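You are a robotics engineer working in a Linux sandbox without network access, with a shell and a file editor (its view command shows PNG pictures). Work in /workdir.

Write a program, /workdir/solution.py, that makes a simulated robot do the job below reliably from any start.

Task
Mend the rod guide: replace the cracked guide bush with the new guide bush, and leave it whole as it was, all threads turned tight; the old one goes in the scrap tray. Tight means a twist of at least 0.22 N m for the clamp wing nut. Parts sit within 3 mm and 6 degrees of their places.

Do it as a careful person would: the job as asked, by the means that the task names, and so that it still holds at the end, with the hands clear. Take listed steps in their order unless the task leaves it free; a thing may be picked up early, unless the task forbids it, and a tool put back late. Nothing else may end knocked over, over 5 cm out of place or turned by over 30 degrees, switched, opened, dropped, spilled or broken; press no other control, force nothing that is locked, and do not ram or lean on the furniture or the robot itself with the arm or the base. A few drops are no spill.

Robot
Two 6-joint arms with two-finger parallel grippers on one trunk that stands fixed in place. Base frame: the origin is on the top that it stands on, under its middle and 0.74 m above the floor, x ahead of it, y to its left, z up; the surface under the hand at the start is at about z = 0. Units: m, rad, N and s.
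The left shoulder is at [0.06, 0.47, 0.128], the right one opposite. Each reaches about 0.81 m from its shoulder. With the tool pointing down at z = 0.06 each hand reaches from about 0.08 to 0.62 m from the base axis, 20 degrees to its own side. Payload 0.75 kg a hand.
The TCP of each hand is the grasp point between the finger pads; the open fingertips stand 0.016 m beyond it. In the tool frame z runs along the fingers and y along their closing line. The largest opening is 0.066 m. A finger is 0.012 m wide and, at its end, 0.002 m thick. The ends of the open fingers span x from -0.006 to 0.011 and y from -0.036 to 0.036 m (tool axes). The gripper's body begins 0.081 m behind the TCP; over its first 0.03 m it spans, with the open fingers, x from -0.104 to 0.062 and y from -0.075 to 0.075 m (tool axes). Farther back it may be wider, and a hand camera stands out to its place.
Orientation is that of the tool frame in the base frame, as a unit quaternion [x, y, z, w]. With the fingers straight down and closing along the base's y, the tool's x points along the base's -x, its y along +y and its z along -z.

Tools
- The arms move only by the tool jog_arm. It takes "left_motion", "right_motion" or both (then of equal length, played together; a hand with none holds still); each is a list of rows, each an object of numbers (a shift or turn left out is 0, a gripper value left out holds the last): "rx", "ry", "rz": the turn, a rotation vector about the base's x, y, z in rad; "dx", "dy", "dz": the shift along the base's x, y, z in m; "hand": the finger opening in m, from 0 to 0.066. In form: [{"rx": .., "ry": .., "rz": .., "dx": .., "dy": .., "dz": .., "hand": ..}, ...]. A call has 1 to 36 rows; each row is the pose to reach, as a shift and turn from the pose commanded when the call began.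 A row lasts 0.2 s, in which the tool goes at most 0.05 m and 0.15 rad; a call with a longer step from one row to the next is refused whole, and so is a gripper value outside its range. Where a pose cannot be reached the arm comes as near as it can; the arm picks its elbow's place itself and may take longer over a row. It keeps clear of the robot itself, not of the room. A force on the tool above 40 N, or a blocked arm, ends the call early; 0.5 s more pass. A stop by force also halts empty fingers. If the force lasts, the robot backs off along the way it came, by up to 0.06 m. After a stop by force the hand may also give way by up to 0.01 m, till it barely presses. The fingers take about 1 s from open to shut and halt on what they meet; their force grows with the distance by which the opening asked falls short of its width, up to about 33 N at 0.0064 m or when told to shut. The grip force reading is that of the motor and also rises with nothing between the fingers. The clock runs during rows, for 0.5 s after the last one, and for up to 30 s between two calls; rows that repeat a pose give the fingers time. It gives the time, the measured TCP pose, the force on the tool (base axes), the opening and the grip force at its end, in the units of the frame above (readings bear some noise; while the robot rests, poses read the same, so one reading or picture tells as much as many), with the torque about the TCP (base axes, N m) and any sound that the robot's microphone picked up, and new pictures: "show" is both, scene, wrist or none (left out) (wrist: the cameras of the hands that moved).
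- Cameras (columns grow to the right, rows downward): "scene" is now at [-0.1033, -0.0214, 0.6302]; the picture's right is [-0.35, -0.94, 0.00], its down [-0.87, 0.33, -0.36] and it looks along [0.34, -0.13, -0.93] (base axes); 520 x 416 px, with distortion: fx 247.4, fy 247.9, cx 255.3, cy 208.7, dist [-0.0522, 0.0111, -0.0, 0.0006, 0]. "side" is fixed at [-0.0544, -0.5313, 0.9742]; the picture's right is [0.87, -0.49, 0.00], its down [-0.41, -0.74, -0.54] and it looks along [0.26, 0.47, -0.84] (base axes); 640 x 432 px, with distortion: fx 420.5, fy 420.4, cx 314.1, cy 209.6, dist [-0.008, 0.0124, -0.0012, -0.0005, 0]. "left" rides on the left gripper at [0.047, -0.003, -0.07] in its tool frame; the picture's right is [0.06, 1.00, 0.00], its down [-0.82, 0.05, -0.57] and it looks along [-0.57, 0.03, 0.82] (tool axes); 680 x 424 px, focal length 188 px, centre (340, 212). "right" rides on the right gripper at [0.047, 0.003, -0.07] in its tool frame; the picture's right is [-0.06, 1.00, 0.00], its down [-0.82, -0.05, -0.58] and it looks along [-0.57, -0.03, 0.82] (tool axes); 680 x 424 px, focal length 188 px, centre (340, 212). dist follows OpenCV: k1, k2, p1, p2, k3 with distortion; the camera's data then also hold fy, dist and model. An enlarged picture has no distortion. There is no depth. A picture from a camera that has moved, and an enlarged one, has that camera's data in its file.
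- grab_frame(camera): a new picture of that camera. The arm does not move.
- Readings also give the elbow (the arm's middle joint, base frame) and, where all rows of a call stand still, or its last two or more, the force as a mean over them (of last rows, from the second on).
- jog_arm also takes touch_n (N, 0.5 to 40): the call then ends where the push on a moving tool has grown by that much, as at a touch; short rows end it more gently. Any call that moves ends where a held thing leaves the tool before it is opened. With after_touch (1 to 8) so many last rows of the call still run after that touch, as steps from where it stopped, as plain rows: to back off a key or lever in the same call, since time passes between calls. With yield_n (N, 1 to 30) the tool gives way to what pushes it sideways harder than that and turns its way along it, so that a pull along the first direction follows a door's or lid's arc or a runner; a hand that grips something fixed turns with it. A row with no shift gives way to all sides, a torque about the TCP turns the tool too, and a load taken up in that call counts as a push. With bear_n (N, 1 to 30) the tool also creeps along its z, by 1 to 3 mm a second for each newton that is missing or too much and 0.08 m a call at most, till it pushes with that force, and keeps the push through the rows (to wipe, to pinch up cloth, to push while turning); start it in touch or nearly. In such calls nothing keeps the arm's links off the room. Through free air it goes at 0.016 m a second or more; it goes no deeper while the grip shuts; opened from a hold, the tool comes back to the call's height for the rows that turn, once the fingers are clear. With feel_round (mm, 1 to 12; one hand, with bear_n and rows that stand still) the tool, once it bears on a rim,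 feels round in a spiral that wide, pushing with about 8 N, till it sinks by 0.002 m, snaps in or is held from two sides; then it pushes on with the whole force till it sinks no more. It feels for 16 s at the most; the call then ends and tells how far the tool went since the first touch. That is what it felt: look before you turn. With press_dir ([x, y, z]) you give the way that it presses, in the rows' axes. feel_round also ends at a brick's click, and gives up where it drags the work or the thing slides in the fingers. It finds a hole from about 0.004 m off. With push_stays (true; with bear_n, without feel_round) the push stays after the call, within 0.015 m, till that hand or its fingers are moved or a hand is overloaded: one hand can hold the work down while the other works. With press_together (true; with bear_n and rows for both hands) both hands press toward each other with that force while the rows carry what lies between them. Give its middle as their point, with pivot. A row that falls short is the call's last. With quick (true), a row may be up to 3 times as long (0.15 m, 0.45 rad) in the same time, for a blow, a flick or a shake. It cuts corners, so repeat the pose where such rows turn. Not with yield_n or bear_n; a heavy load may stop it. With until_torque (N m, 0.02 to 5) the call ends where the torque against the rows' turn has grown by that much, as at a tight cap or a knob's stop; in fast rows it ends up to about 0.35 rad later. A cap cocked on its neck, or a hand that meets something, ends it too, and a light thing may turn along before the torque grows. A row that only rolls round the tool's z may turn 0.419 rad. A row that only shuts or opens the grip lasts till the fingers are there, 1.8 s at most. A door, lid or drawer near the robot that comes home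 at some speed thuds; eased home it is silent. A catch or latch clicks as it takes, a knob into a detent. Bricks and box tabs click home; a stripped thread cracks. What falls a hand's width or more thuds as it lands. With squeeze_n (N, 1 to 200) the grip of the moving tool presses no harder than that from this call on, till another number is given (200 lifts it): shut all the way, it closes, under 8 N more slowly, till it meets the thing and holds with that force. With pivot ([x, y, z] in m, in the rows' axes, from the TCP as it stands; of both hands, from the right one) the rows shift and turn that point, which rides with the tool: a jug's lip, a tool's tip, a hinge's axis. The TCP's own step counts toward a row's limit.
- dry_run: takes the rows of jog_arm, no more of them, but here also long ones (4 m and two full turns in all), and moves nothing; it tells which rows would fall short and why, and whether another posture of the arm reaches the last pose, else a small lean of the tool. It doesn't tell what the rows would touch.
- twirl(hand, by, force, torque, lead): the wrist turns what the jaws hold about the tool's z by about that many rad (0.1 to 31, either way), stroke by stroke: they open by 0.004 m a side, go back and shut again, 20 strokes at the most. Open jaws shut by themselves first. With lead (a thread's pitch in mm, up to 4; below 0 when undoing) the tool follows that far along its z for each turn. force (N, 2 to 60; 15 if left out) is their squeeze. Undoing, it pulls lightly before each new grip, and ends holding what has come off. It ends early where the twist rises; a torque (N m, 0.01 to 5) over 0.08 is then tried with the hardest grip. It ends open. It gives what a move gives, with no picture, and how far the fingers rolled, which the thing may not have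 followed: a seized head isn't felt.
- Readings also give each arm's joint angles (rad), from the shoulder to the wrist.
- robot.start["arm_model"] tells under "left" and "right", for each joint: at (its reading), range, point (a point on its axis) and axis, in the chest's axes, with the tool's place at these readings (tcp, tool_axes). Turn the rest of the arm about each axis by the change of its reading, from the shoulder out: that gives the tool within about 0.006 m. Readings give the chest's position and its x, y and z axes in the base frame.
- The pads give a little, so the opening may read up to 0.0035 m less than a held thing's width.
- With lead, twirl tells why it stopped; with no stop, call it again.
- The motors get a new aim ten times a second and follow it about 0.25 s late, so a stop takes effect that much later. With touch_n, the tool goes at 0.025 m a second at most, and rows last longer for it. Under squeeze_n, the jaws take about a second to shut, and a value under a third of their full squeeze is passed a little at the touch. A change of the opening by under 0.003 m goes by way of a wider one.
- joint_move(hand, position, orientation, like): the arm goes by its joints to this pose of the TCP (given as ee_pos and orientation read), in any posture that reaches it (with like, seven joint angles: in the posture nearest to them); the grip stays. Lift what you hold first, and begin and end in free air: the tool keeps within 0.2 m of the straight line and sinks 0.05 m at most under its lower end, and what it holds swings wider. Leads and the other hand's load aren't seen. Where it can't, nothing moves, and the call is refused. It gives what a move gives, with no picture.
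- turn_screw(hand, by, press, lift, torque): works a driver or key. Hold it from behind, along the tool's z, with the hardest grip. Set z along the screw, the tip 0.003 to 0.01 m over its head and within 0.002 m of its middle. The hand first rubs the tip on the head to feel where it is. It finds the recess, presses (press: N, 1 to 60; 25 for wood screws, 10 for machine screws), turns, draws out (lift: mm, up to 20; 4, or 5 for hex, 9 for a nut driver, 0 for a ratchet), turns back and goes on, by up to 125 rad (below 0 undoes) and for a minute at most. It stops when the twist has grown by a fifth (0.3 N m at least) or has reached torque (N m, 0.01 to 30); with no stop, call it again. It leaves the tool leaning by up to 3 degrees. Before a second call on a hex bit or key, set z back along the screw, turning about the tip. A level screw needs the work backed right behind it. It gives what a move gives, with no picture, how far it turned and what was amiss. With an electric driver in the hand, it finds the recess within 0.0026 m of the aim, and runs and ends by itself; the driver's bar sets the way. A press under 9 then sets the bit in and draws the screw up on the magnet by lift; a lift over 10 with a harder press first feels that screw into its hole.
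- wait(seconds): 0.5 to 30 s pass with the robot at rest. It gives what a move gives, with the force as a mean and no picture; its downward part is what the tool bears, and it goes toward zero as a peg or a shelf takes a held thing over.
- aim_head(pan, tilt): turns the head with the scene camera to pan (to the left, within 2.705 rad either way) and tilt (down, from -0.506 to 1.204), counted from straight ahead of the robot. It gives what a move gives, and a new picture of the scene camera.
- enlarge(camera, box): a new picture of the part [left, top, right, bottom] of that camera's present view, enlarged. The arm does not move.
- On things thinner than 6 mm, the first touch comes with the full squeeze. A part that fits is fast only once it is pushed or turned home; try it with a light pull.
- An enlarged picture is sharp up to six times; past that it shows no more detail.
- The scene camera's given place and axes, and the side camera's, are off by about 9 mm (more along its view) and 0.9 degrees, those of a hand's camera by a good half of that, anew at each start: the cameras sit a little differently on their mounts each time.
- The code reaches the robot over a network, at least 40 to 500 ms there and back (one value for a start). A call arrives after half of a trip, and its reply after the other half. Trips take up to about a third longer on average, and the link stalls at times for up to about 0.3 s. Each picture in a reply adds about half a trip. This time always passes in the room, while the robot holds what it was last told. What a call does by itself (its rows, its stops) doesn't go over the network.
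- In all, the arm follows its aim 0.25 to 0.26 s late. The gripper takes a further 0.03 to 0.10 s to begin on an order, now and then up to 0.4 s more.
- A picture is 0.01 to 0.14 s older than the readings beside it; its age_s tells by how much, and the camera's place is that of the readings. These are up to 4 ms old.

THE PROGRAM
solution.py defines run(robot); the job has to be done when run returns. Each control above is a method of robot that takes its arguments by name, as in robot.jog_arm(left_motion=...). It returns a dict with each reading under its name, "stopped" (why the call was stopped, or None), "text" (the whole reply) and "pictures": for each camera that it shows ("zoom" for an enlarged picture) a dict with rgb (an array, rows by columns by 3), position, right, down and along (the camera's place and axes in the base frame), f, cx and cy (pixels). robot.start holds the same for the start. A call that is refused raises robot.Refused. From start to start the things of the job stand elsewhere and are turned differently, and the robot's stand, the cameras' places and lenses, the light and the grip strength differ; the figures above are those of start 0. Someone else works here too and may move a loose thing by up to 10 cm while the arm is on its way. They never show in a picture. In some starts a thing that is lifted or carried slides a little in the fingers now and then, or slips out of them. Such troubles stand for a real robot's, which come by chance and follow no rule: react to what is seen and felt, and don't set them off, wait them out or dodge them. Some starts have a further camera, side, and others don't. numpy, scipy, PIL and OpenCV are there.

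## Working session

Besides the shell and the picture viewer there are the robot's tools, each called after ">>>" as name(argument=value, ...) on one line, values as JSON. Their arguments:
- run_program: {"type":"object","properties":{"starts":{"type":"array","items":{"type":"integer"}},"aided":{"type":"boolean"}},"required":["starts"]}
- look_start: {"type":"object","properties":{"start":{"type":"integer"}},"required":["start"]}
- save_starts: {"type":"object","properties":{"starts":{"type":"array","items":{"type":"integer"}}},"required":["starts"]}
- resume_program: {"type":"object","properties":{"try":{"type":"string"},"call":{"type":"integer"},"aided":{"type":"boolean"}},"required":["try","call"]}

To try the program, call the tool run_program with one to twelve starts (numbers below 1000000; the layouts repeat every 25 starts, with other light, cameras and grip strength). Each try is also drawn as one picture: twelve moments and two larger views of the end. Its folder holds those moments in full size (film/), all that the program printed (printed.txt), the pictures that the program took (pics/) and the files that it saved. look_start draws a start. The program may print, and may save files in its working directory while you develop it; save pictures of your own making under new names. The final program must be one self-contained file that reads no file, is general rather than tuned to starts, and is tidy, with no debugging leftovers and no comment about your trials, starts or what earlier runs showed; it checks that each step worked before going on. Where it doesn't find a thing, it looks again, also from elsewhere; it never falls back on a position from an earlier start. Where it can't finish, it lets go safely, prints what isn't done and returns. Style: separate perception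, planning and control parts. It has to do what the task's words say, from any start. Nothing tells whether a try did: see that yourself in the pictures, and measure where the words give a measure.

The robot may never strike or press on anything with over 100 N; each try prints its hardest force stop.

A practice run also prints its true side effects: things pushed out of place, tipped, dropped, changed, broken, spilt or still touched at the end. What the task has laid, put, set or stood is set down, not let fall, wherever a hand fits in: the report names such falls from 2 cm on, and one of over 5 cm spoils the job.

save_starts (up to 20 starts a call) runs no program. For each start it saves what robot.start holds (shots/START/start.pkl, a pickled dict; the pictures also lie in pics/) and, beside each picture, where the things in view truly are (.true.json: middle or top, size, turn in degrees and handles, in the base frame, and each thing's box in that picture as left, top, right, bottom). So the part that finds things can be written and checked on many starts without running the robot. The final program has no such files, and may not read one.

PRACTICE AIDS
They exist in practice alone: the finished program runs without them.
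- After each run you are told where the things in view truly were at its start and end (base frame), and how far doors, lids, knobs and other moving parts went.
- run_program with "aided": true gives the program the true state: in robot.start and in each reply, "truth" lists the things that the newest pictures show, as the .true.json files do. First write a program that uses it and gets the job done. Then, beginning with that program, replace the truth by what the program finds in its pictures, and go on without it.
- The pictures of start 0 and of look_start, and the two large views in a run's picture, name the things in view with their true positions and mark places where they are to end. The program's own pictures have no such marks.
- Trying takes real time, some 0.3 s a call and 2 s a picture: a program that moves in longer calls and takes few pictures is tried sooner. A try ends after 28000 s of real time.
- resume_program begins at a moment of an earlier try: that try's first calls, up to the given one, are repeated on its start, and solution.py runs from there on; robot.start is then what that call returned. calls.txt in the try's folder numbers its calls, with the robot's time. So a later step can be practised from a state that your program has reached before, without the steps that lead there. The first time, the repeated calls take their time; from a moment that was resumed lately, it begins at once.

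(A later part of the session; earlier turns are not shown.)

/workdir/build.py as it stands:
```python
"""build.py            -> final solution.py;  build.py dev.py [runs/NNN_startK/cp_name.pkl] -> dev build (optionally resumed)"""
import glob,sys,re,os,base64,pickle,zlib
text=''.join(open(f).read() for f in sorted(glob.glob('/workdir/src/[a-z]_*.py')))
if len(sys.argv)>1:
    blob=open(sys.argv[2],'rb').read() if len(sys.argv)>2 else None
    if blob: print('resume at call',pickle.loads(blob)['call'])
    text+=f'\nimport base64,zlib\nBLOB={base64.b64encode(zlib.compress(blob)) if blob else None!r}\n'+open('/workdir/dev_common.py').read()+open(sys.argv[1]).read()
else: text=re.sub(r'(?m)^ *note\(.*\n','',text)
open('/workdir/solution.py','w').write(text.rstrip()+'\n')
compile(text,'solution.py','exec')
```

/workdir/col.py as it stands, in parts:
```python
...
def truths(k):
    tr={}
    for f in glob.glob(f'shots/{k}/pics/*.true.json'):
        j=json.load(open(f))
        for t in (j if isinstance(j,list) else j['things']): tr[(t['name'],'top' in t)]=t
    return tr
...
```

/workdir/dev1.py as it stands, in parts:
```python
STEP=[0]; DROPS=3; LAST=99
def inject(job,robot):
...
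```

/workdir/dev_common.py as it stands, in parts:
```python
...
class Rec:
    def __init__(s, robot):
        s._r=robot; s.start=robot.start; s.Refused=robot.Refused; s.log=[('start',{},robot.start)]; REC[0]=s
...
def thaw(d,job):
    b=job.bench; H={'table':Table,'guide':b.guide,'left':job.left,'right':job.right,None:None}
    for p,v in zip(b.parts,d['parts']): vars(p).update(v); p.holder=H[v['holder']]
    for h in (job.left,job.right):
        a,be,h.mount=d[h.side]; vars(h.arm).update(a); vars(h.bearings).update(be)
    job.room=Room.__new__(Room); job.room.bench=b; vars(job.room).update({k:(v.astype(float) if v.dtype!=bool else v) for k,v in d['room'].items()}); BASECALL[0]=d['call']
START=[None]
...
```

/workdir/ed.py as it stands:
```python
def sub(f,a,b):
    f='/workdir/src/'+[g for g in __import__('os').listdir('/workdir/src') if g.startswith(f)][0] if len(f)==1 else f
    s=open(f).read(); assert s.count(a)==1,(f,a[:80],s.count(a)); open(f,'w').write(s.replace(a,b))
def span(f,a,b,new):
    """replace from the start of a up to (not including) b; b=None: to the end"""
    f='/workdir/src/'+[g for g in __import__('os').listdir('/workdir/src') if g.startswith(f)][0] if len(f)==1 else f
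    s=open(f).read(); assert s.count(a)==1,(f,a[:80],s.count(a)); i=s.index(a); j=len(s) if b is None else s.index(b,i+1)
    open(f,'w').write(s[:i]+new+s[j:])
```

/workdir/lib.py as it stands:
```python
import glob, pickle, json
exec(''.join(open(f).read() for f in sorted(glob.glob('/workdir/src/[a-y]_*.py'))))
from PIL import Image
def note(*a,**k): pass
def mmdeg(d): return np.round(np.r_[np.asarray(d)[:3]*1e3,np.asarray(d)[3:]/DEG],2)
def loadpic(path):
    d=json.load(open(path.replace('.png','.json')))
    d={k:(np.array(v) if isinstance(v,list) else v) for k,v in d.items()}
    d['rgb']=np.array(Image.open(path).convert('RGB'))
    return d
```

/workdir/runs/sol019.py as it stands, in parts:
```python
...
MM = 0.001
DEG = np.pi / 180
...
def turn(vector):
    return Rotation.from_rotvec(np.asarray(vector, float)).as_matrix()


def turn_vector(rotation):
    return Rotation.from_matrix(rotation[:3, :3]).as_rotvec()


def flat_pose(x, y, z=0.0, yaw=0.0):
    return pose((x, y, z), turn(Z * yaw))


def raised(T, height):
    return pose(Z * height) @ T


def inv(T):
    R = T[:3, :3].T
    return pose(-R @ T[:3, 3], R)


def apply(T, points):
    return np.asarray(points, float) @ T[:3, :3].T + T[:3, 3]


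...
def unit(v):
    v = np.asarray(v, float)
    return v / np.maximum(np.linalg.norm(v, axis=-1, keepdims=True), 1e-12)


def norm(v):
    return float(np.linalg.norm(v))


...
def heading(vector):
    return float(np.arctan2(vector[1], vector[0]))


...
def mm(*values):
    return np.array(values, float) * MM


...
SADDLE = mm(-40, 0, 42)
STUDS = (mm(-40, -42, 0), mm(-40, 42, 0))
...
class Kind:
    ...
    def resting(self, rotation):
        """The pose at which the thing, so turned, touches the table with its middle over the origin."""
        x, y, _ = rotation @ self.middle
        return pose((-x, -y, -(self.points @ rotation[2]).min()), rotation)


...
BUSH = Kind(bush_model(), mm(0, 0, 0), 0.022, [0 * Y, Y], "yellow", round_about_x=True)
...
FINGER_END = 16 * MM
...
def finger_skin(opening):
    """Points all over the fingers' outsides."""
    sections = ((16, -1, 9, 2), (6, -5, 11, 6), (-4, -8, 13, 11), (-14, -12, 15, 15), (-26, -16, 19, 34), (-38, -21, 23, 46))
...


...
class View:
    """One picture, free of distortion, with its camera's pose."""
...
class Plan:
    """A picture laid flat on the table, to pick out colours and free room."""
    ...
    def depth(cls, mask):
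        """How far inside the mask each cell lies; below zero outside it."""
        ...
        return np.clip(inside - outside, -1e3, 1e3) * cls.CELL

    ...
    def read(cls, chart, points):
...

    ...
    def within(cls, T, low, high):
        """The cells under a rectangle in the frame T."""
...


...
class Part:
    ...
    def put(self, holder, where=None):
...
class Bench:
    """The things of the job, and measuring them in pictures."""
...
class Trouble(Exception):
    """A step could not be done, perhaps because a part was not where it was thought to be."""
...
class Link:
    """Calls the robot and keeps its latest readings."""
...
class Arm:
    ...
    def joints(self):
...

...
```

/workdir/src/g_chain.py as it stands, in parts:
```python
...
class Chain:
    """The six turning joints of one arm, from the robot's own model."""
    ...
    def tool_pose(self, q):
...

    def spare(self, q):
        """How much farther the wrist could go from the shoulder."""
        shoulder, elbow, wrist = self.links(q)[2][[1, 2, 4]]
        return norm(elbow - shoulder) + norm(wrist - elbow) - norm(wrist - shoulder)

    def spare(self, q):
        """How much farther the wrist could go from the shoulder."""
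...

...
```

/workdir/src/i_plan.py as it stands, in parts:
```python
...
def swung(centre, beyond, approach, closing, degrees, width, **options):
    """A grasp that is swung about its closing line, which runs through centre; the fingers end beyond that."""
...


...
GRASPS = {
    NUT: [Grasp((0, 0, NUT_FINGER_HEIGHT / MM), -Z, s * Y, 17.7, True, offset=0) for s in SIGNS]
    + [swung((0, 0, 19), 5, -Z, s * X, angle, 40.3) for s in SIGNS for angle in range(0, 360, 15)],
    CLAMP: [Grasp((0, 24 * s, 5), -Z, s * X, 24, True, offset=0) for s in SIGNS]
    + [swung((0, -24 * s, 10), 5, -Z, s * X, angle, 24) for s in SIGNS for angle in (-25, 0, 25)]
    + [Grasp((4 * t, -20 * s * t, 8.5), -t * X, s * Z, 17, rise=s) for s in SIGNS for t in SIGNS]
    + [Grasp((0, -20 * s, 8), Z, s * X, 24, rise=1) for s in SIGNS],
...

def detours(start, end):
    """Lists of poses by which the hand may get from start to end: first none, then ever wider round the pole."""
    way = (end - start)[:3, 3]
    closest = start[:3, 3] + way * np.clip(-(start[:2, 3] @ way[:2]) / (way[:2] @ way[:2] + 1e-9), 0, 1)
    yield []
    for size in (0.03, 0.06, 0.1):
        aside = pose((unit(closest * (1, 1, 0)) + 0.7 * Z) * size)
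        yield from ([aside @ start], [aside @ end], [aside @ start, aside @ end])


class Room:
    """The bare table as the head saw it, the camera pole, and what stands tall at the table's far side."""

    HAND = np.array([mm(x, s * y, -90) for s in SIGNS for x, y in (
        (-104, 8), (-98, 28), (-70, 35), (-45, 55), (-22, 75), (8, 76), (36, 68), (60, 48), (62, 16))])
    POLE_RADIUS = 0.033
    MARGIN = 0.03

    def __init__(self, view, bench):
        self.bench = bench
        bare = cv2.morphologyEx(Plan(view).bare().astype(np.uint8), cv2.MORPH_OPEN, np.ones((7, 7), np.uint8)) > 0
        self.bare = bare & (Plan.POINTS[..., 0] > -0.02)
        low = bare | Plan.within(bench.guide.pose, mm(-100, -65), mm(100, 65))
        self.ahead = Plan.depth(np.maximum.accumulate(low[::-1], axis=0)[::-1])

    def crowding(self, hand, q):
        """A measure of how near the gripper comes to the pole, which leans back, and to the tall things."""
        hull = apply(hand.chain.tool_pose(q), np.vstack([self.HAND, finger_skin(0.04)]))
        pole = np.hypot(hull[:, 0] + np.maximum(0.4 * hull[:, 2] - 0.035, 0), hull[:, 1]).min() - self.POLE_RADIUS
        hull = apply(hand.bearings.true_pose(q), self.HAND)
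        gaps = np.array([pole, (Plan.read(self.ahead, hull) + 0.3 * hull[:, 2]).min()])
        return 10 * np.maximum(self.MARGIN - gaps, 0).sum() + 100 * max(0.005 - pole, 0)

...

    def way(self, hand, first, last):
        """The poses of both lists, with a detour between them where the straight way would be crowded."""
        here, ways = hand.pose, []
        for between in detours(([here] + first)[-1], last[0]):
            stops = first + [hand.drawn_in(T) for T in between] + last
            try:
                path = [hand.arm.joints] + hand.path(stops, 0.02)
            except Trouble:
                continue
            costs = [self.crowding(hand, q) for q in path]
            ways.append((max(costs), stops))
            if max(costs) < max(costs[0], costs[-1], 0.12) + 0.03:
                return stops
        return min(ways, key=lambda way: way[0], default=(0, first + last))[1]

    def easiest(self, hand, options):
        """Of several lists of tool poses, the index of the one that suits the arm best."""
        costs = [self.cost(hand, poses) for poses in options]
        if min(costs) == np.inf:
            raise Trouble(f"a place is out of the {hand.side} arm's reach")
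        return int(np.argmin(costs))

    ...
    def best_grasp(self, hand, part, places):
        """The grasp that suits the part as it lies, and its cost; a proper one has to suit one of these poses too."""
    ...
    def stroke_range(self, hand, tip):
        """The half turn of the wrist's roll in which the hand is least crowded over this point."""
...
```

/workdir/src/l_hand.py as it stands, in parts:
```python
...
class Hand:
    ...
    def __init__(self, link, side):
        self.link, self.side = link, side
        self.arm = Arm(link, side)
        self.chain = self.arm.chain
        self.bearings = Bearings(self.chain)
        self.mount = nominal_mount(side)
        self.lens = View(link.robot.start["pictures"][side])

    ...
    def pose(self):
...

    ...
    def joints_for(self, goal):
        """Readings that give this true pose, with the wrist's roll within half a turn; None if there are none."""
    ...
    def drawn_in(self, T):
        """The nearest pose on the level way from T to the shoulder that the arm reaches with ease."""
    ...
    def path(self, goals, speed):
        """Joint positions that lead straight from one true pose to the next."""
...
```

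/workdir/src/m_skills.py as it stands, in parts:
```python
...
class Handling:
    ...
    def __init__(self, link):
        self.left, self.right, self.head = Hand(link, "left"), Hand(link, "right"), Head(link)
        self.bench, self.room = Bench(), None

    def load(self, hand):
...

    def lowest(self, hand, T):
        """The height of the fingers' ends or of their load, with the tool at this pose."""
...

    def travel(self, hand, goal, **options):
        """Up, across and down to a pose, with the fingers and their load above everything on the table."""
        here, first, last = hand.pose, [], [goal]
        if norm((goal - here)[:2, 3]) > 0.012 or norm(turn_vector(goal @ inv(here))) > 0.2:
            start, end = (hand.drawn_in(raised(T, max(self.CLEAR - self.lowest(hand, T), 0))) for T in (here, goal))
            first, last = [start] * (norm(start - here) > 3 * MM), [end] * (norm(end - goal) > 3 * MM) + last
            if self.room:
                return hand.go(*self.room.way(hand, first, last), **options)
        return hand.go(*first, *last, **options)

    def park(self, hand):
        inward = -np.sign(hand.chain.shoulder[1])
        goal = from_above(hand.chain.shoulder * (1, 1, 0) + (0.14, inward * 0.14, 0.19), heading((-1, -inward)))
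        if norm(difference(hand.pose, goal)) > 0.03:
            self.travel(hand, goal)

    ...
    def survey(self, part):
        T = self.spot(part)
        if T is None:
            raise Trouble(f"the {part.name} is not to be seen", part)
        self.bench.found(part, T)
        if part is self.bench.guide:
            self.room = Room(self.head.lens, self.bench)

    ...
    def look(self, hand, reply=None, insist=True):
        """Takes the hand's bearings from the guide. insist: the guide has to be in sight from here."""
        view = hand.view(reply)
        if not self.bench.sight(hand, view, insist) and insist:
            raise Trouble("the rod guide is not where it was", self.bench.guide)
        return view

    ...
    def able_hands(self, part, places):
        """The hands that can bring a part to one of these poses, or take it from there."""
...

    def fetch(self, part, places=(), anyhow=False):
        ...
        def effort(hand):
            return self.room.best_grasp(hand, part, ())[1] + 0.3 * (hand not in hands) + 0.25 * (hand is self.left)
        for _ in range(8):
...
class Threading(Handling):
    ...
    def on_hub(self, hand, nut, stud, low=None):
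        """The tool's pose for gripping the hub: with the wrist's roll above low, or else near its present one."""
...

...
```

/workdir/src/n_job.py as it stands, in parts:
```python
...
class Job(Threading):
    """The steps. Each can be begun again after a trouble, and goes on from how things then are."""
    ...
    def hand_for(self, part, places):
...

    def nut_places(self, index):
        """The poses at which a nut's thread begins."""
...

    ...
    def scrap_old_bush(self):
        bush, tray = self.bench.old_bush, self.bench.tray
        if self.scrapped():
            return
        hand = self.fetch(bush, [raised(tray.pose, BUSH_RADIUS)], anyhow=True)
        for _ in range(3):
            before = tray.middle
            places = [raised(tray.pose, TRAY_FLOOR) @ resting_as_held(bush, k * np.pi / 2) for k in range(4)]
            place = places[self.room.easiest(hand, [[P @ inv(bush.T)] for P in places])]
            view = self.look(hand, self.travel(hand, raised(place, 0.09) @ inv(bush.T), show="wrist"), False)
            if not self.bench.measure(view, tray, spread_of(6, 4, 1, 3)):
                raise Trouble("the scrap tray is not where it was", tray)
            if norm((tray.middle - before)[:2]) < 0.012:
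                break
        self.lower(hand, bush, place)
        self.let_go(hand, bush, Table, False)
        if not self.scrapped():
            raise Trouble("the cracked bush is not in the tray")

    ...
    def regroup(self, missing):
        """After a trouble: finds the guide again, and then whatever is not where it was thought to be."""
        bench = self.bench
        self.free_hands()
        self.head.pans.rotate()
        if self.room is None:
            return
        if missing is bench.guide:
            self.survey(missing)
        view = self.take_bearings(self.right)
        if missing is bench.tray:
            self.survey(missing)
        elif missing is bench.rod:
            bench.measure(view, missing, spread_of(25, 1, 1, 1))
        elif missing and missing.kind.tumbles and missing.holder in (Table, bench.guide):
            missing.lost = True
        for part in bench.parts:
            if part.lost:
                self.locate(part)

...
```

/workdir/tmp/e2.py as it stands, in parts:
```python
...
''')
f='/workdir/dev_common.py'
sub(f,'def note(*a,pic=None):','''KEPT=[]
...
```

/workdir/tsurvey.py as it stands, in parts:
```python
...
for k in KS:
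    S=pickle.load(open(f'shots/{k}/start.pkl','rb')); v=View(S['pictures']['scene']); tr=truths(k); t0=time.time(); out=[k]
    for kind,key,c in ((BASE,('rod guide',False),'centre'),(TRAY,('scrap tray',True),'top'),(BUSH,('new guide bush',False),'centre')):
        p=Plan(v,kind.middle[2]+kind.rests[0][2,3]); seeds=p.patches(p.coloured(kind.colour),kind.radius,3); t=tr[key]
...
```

```bash
cd /workdir && python3 - <<'E'
s=open('src/g_chain.py').read(); i=s.index('    def spare'); j=s.index('    def spare',i+5); open('src/g_chain.py','w').write(s[:i]+s[j:])
from ed import *
sub('i','for angle in (-25, 0, 25)]\n    + [swung((14','for angle in (-15, 0, 15)]\n    + [swung((14')
E
cat > offline.py <<'E'
"""a Job with no robot behind it, placed by the truth of a saved start"""
from lib import *
np.set_printoptions(linewidth=200,suppress=True,precision=2)
def things(k): return [t for f in sorted(glob.glob(f'shots/{k}/pics/*.true.json')) for t in (lambda j:j if isinstance(j,list) else j['things'])(json.load(open(f)))]
def make(k):
    class R: start=pickle.load(open(f'shots/{k}/start.pkl','rb')); Refused=ValueError
    job=Job(Link(R)); b=job.bench; tr=things(k)
    def T(w,z=None):
        t=[t for t in tr if t['name']==w and 'centre' in t][0]; return flat_pose(*t['centre'][:2],t['centre'][2] if z is None else z,t['yaw']*DEG)
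    b.guide.put(Table,T('rod guide',0)); b.tray.put(Table,T('scrap tray',0)); b.new_bush.put(Table,T('new guide bush'))
    job.room=Room(View(R.start['pictures']['scene']),b)
    def place(hand,P):
        q=hand.joints_for(P); full=np.zeros(7); full[hand.chain.used]=q; W=hand.chain.tool_pose(q)
        hand.link.readings.update({f'{hand.side}_joint angles':full,f'{hand.side}_ee_pos':W[:3,3],f'{hand.side}_orientation':Rotation.from_matrix(W[:3,:3]).as_quat()})
    return job,place
E
cat > tmp/t.py <<'E'
from offline import *
import time
print([round(g.left_askew/DEG) for g in GRASPS[BUSH]])
job,place=make(0); b=job.bench; h=job.right
for part,axis,tilts in ((b.nuts[0],X,(0,90,119,180)),(b.clamp,Y,(0,90,180)),(b.new_bush,Y,(0,90))):
  for tilt in tilts:
    out=[]
    for yaw in range(0,360,60):
        part.put(Table,flat_pose(.28,-.22)@part.kind.resting(turn(Z*yaw*DEG)@turn(axis*tilt*DEG))); t0=time.time()
        g,c=job.room.best_grasp(h,part,()); T=part.pose@g.T
        out.append((GRASPS[part.kind].index(g),round(c,1),round(np.degrees(np.arcsin(T[2,0]))),round(g.left_askew/DEG),round(apply(T,Z*FINGER_END)[2]*1e3)))
    print(part.name,tilt,out,round(time.time()-t0,2))
for k in range(12):
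    job,place=make(k); b=job.bench; p=b.new_bush; places=[b.guide.pose@flat_pose(*SADDLE,yaw) for yaw in (0,np.pi)]
    print(k,[h.side for h in job.able_hands(p,places)],[(lambda g:(GRASPS[BUSH].index(g[0]),round(g[1],2)))(job.room.best_grasp(h,p,())) for h in(job.right,job.left)],
      [job.hand_for(b.nuts[i],job.nut_places(i)).side for i in(0,1)],[np.round(job.room.stroke_range(job.right,n.middle),1) for n in b.nuts])
E
python3 tmp/t.py
```

```text
[0, 0, 0, 0, 0, 0, 0, 0, 0, 0, 0, 0, 0, 0, 12, 12, 12, 12, 12, 12, 12, 12, 12, 12, 12, 12, 12, 12, 12, 12]
wing nut 0 [(1, np.float64(0.0), 0, 0, 3), (1, np.float64(0.0), 0, 0, 3), (1, np.float64(0.0), 0, 0, 3), (0, np.float64(0.0), 0, 0, 3), (0, np.float64(0.0), 0, 0, 3), (0, np.float64(0.0), 0, 0, 3)] 0.1
wing nut 90 [(46, np.float64(1.6), 30, 15, 3), (46, np.float64(1.5), 30, 15, 3), (45, np.float64(1.8), 15, 30, 3), (46, np.float64(1.7), 30, 15, 3), (46, np.float64(1.5), 30, 15, 3), (5, np.float64(1.7), -45, 12, 8)] 0.08
wing nut 119 [(44, np.float64(2.3), 29, 45, -2), (44, np.float64(2.3), 29, 45, -2), (43, np.float64(2.6), 14, 60, -1), (44, np.float64(2.5), 29, 45, -2), (44, np.float64(2.3), 29, 45, -2), (44, np.float64(2.5), 29, 45, -2)] 0.08
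wing nut 180 [(40, np.float64(3.9), 30, 105, -1), (40, np.float64(3.9), 30, 105, -1), (16, np.float64(4.0), 30, 105, -1), (16, np.float64(3.9), 30, 105, -1), (16, np.float64(3.9), 30, 105, -1), (40, np.float64(4.0), 30, 105, -1)] 0.08
clamp 0 [(0, np.float64(0.0), 0, 0, 5), (1, np.float64(0.0), 0, 0, 5), (1, np.float64(0.0), 0, 0, 5), (1, np.float64(0.0), 0, 0, 5), (0, np.float64(0.0), 0, 0, 5), (0, np.float64(0.0), 0, 0, 5)] 0.05
clamp 90 [(8, np.float64(3.6), 0, 100, 16), (10, np.float64(3.7), 0, 100, 16), (10, np.float64(3.6), 0, 100, 16), (10, np.float64(3.6), 0, 100, 16), (8, np.float64(3.7), 0, 100, 16), (8, np.float64(3.6), 0, 100, 16)] 0.01
clamp 180 [(13, np.float64(3.6), 0, 100, 9), (12, np.float64(3.7), 0, 100, 9), (12, np.float64(3.6), 0, 100, 9), (12, np.float64(3.6), 0, 100, 9), (13, np.float64(3.7), 0, 100, 9), (13, np.float64(3.6), 0, 100, 9)] 0.01
new bush 0 [(0, np.float64(0.0), 0, 0, 25), (1, np.float64(0.0), 0, 0, 25), (1, np.float64(0.0), 0, 0, 25), (1, np.float64(0.0), 0, 0, 25), (0, np.float64(0.0), 0, 0, 25), (0, np.float64(0.0), 0, 0, 25)] 0.1
new bush 90 [(27, np.float64(1.5), 33, 12, 25), (15, np.float64(1.5), 33, 12, 25), (19, np.float64(1.5), 33, 12, 25), (23, np.float64(1.5), 33, 12, 25), (19, np.float64(1.5), 33, 12, 25), (15, np.float64(1.5), 33, 12, 25)] 0.06
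0 ['right', 'left'] [(2, np.float64(1.26)), (1, np.float64(0.0))] ['right', 'right'] [array([-1.6,  1.5]), array([-1.6,  1.5])]
1 ['right', 'left'] [(2, np.float64(1.24)), (1, np.float64(0.01))] ['right', 'right'] [array([-0.8,  2.3]), array([-1.6,  1.5])]
2 ['right', 'left'] [(13, np.float64(1.7)), (1, np.float64(0.31))] ['right', 'right'] [array([-1.6,  1.5]), array([-1.6,  1.5])]
3 ['right', 'left'] [(3, np.float64(1.09)), (1, np.float64(0.0))] ['right', 'right'] [array([-1.6,  1.5]), array([-1.6,  1.5])]
4 ['right', 'left'] [(5, np.float64(1.26)), (0, np.float64(0.0))] ['right', 'right'] [array([-1.6,  1.5]), array([-1.6,  1.5])]
5 ['right'] [(1, np.float64(0.54)), (1, np.float64(0.0))] ['right', 'right'] [array([-1.6,  1.5]), array([-2.5,  0.6])]
6 ['right', 'left'] [(3, np.float64(1.06)), (1, np.float64(0.01))] ['right', 'right'] [array([-1.6,  1.5]), array([-1.6,  1.5])]
7 ['right', 'left'] [(0, np.float64(0.0)), (1, np.float64(0.01))] ['right', 'right'] [array([-1.6,  1.5]), array([-1.6,  1.5])]
8 ['right', 'left'] [(8, np.float64(1.11)), (0, np.float64(0.02))] ['right', 'right'] [array([-1.6,  1.5]), array([-1.6,  1.5])]
9 ['right', 'left'] [(0, inf), (1, np.float64(0.0))] ['right', 'right'] [array([-1.6,  1.5]), array([-1.6,  1.5])]
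10 ['right', 'left'] [(5, np.float64(1.82)), (1, np.float64(0.3))] ['right', 'right'] [array([-1.6,  1.5]), array([-1.6,  1.5])]
11 ['right'] [(0, np.float64(0.06)), (0, np.float64(0.03))] ['right', 'right'] [array([-1.6,  1.5]), array([-1.6,  1.5])]
```

```bash
cd /workdir && python3 - <<'E'
from ed import *
sub('m','0.25 * (hand is self.left)','0.2 * (hand is self.left)')
E
cat > tmp/t.py <<'E'
from offline import *
import time
def gap(h,q):
    hull=apply(h.chain.tool_pose(q),np.vstack([Room.HAND,finger_skin(.04)])); return round(1e3*(np.hypot(hull[:,0]+np.maximum(.4*hull[:,2]-.035,0),hull[:,1]).min()-.033))
def fakego(h):
    def go(*goals,**o):
        P=h.path(goals,.03); print('   stops',[np.round(g[:3,3]*1e3).astype(int).tolist() for g in goals],'rows',len(P),'gap',gap(h,h.arm.joints),min(gap(h,q) for q in P),gap(h,P[-1]),'spare',round(min(h.chain.spare(q) for q in P)*1e3)); place(h,goals[-1])
    h.go=go
for k in (2,10,5,1):
    job,place=make(k); b=job.bench; p=b.new_bush; places=[b.guide.pose@flat_pose(*SADDLE,yaw) for yaw in (0,np.pi)]
    h=job.left if k in(2,10) else job.right; fakego(h); print(k); t0=time.time()
    job.park(h)
    if k==1:
        for n,s in zip(b.nuts,STUDS):
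            low,_=job.room.stroke_range(h,n.middle); job.travel(h,job.on_hub(h,n,s,low+.2)); print([gap(h,np.r_[h.arm.joints[:5],low+a]) for a in np.linspace(0,3.4,8)])
        continue
    g,c=job.room.best_grasp(h,p,places); job.travel(h,p.pose@g.T); p.put(h); p.grasp=g
    P=places[job.room.easiest(h,[[P@inv(p.T)] for P in places])]; job.travel(h,raised(P,.032)@inv(p.T)); job.park(h); print(time.time()-t0)
E
python3 tmp/t.py
```

```text
2
   stops [[200, 330, 206]] rows 15 gap 285 260 321 spare 32
   stops [[189, 389, 248], [-25, 132, 116], [-25, 132, 41]] rows 27 gap 321 3 20 spare 210
   stops [[-25, 132, 141], [-10, 158, 162], [248, -31, 141], [248, -31, 98]] rows 30 gap 20 2 180 spare 30
   stops [[248, -31, 141], [200, 330, 206]] rows 19 gap 180 184 321 spare 30
1.7145540714263916
10
   stops [[200, 330, 206]] rows 10 gap 559 321 321 spare 179
   stops [[-21, 125, 116], [-21, 125, 41]] rows 30 gap 321 16 16 spare 205
   stops [[-21, 125, 141], [-7, 152, 162], [219, -8, 141], [219, -8, 98]] rows 47 gap 16 16 163 spare 59
   stops [[219, -8, 141], [200, 330, 206]] rows 23 gap 163 167 321 spare 59
0.5841238498687744
5
   stops [[200, -330, 206]] rows 10 gap 499 321 321 spare 120
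   stops [[226, 60, 116], [232, 79, 41]] rows 32 gap 321 142 142 spare 20
   stops [[223, 50, 141], [303, -44, 141], [303, -44, 98]] rows 26 gap 142 142 249 spare 21
   stops [[303, -44, 141], [200, -330, 206]] rows 18 gap 249 252 321 spare 71
0.563950777053833
1
   stops [[200, -330, 206]] rows 10 gap 415 321 321 spare 113
   stops [[102, -18, 116], [102, -18, 78]] rows 18 gap 321 16 16 spare 114
[30, 13, 17, 18, 30, 42, 28, 18]
   stops [[102, -18, 116], [182, 9, 116], [182, 9, 78]] rows 13 gap 16 19 91 spare 77
[79, 99, 91, 92, 96, 107, 119, 106]
```

```bash
cd /workdir && cat > tmp/t2.py <<'E'
exec(open('tmp/t.py').read().split('for k in')[0])
job,place=make(2); b=job.bench; p=b.new_bush; h=job.left; fakego(h); job.park(h)
places=[b.guide.pose@flat_pose(*SADDLE,yaw) for yaw in (0,np.pi)]
g,c=job.room.best_grasp(h,p,places); goal=p.pose@g.T; end=raised(goal,.075)
def show(first,last):
  for between in detours(([h.pose]+first)[-1],last[0]):
    P=[h.arm.joints]+h.path(first+[h.drawn_in(T) for T in between]+last,.02); C=[job.room.crowding(h,q) for q in P]; G=[gap(h,q) for q in P]
    print([np.round(g[:3,3]*1e3).astype(int).tolist() for g in between],round(C[0],2),round(max(C),2),np.argmax(C),len(C),min(G),np.argmin(G))
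show([],[end,goal]); print(heading(goal[:3,0])/DEG)
place(h,goal); show([raised(goal,.1)],[raised(places[0]@g.T,.075)]); print()
show([raised(goal,.1)],[raised(places[1]@g.T,.075)])
E
python3 tmp/t2.py
```

```text
   stops [[200, 330, 206]] rows 15 gap 285 260 321 spare 32
[] 0.0 0.43 18 25 3 18
[[194, 359, 227]] 0.0 0.43 23 30 3 23
[[-31, 162, 137]] 0.0 0.43 21 28 3 21
[[194, 359, 227], [-31, 162, 137]] 0.0 0.43 26 33 3 26
[[189, 389, 248]] 0.0 0.43 27 34 3 27
[[-36, 191, 158]] 0.0 0.43 22 29 3 22
[[189, 389, 248], [-36, 191, 158]] 0.0 0.43 31 38 3 31
[[181, 428, 276]] 0.0 0.43 33 40 3 33
[[-44, 230, 186]] 0.0 0.43 25 32 3 25
[[181, 428, 276], [-44, 230, 186]] 0.0 0.43 40 47 3 40
55.99999999999999
[] 0.1 1.31 11 37 -5 11
[[-10, 158, 162]] 0.1 0.56 6 40 2 5
[[258, 0, 162]] 0.1 0.92 10 42 -1 9
[[-10, 158, 162], [258, 0, 162]] 0.1 0.56 6 45 2 5
[[6, 184, 183]] 0.1 0.56 6 42 2 5
[[274, 26, 183]] 0.1 0.69 9 45 1 9
[[6, 184, 183], [274, 26, 183]] 0.1 0.56 6 50 2 5
[[26, 218, 211]] 0.1 0.56 6 44 2 5
[[294, 60, 211]] 0.1 0.56 8 49 2 5
[[26, 218, 211], [294, 60, 211]] 0.1 0.56 6 56 2 5

[] 0.1 1.4 9 26 -5 9
[[-10, 158, 162]] 0.1 0.56 6 31 2 5
[[264, -5, 162]] 0.1 1.12 9 31 -3 9
[[-10, 158, 162], [264, -5, 162]] 0.1 0.56 6 34 2 5
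[[6, 184, 183]] 0.1 0.56 6 33 2 5
[[279, 21, 183]] 0.1 0.78 9 33 0 9
[[6, 184, 183], [279, 21, 183]] 0.1 0.56 6 38 2 5
[[26, 218, 211]] 0.1 0.56 6 37 2 5
[[300, 55, 211]] 0.1 0.58 8 37 2 5
[[26, 218, 211], [300, 55, 211]] 0.1 0.56 6 44 2 5
```

```bash
cd /workdir && cat > tmp/e6.py <<'E'
from ed import *
span('i','def detours(','class Room:','''def detours(start, end):
    """The two upper corners of a way: first as they are, then moved ever farther from the pole."""
    way = (end - start)[:3, 3]
    closest = start[:3, 3] + way * np.clip(-(start[:2, 3] @ way[:2]) / (way[:2] @ way[:2] + 1e-9), 0, 1)
    yield start, end
    for size in (0.02, 0.04, 0.07, 0.1):
        aside = pose((unit(closest * (1, 1, 0)) + 0.5 * (X + Z)) * size)
        yield from ((aside @ start, end), (start, aside @ end), (aside @ start, aside @ end))


''')
span('i','    def __init__(self, view, bench):','    def crowding(','''    def __init__(self, bench):
        self.bench = bench
        self.bare, self.ahead = np.zeros(Plan.POINTS.shape[:2], bool), np.ones(Plan.POINTS.shape[:2])

    def chart(self, view):
        bare = cv2.morphologyEx(Plan(view).bare().astype(np.uint8), cv2.MORPH_OPEN, np.ones((7, 7), np.uint8)) > 0
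        self.bare = bare & (Plan.POINTS[..., 0] > -0.02)
        low = bare | Plan.within(self.bench.guide.pose, mm(-100, -65), mm(100, 65))
        self.ahead = Plan.depth(np.maximum.accumulate(low[::-1], axis=0)[::-1])

''')
span('i','    def way(self','    def easiest(','''    def way(self, hand, start, end, goal):
        """Poses that lead to the goal by these two corners, which are moved where the way would be crowded."""
        here, ways = hand.pose, []
        for corners in detours(start, end):
            first, second = map(hand.drawn_in, corners)
            stops = [first] * (norm(first - here) > 3 * MM) + [second] * (norm(second - goal) > 3 * MM) + [goal]
            try:
                costs = [self.crowding(hand, q) for q in [hand.arm.joints] + hand.path(stops, 0.02)]
            except Trouble:
                continue
            if max(costs) < max(costs[0], costs[-1], 0.12) + 0.03:
                return stops
            ways.append((max(costs), stops))
        if not ways:
            raise Trouble(f"the {hand.side} arm has no way to where it is needed")
        return min(ways, key=lambda way: way[0])[1]

''')
span('m','        here, first, last = hand.pose','    def park(','''        here, stops = hand.pose, [goal]
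        if norm((goal - here)[:2, 3]) > 0.012 or norm(turn_vector(goal @ inv(here))) > 0.2:
            start, end = (raised(T, max(self.CLEAR - self.lowest(hand, T), 0)) for T in (here, goal))
            stops = self.room.way(hand, start, end, goal)
        return hand.go(*stops, **options)

''')
sub('m','''        self.bench, self.room = Bench(), None
''','''        self.bench = Bench()
        self.room = Room(self.bench)
''')
sub('m','self.room = Room(self.head.lens, self.bench)','self.room.chart(self.head.lens)')
sub('n','if self.room is None:','if bench.guide.holder is None:')
sub('dev_common.py','job.room=Room.__new__(Room); job.room.bench=b; ','')
sub('offline.py',"job.room=Room(View(R.start['pictures']['scene']),b)","job.room.chart(View(R.start['pictures']['scene']))")
E
python3 tmp/e6.py; python3 tmp/t.py
```

```text
2
   stops [[200, 330, 206]] rows 15 gap 285 260 321 spare 32
   stops [[-19, 152, 126], [-25, 132, 41]] rows 20 gap 321 16 20 spare 223
   stops [[46, 192, 176], [248, -31, 141], [248, -31, 98]] rows 28 gap 20 16 180 spare 30
   stops [[248, -31, 141], [200, 330, 206]] rows 19 gap 180 184 321 spare 30
1.0135548114776611
10
   stops [[200, 330, 206]] rows 10 gap 559 321 321 spare 179
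   stops [[-21, 125, 116], [-21, 125, 41]] rows 30 gap 321 16 16 spare 205
   stops [[-2, 143, 151], [219, -8, 141], [219, -8, 98]] rows 43 gap 16 17 163 spare 59
   stops [[219, -8, 141], [200, 330, 206]] rows 23 gap 163 167 321 spare 59
0.5445113182067871
5
   stops [[200, -330, 206]] rows 10 gap 499 321 321 spare 120
   stops [[226, 60, 116], [232, 79, 41]] rows 32 gap 321 142 142 spare 20
   stops [[223, 50, 141], [303, -44, 141], [303, -44, 98]] rows 26 gap 142 142 249 spare 21
   stops [[303, -44, 141], [200, -330, 206]] rows 18 gap 249 252 321 spare 71
0.5615229606628418
1
   stops [[200, -330, 206]] rows 10 gap 415 321 321 spare 113
   stops [[102, -18, 116], [102, -18, 78]] rows 18 gap 321 16 16 spare 114
[30, 13, 17, 18, 30, 42, 28, 18]
   stops [[102, -18, 116], [182, 9, 116], [182, 9, 78]] rows 13 gap 16 19 91 spare 77
[79, 99, 91, 92, 96, 107, 119, 106]
```

```bash
cd /workdir && sed -i 's/^STEP=\[0\]; DROPS=3/STEP=[0]; DROPS=0/' dev1.py && python3 build.py && python3 chk.py && python3 build.py dev1.py && cp -r src tmp/src_022
```

```text
unknown names []
unknown attrs ['Refused']
unused []
long lines [(374, 125), (665, 122), (1122, 123), (1152, 126), (1156, 122), (1813, 123), (2019, 122)]
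2041 lines
```

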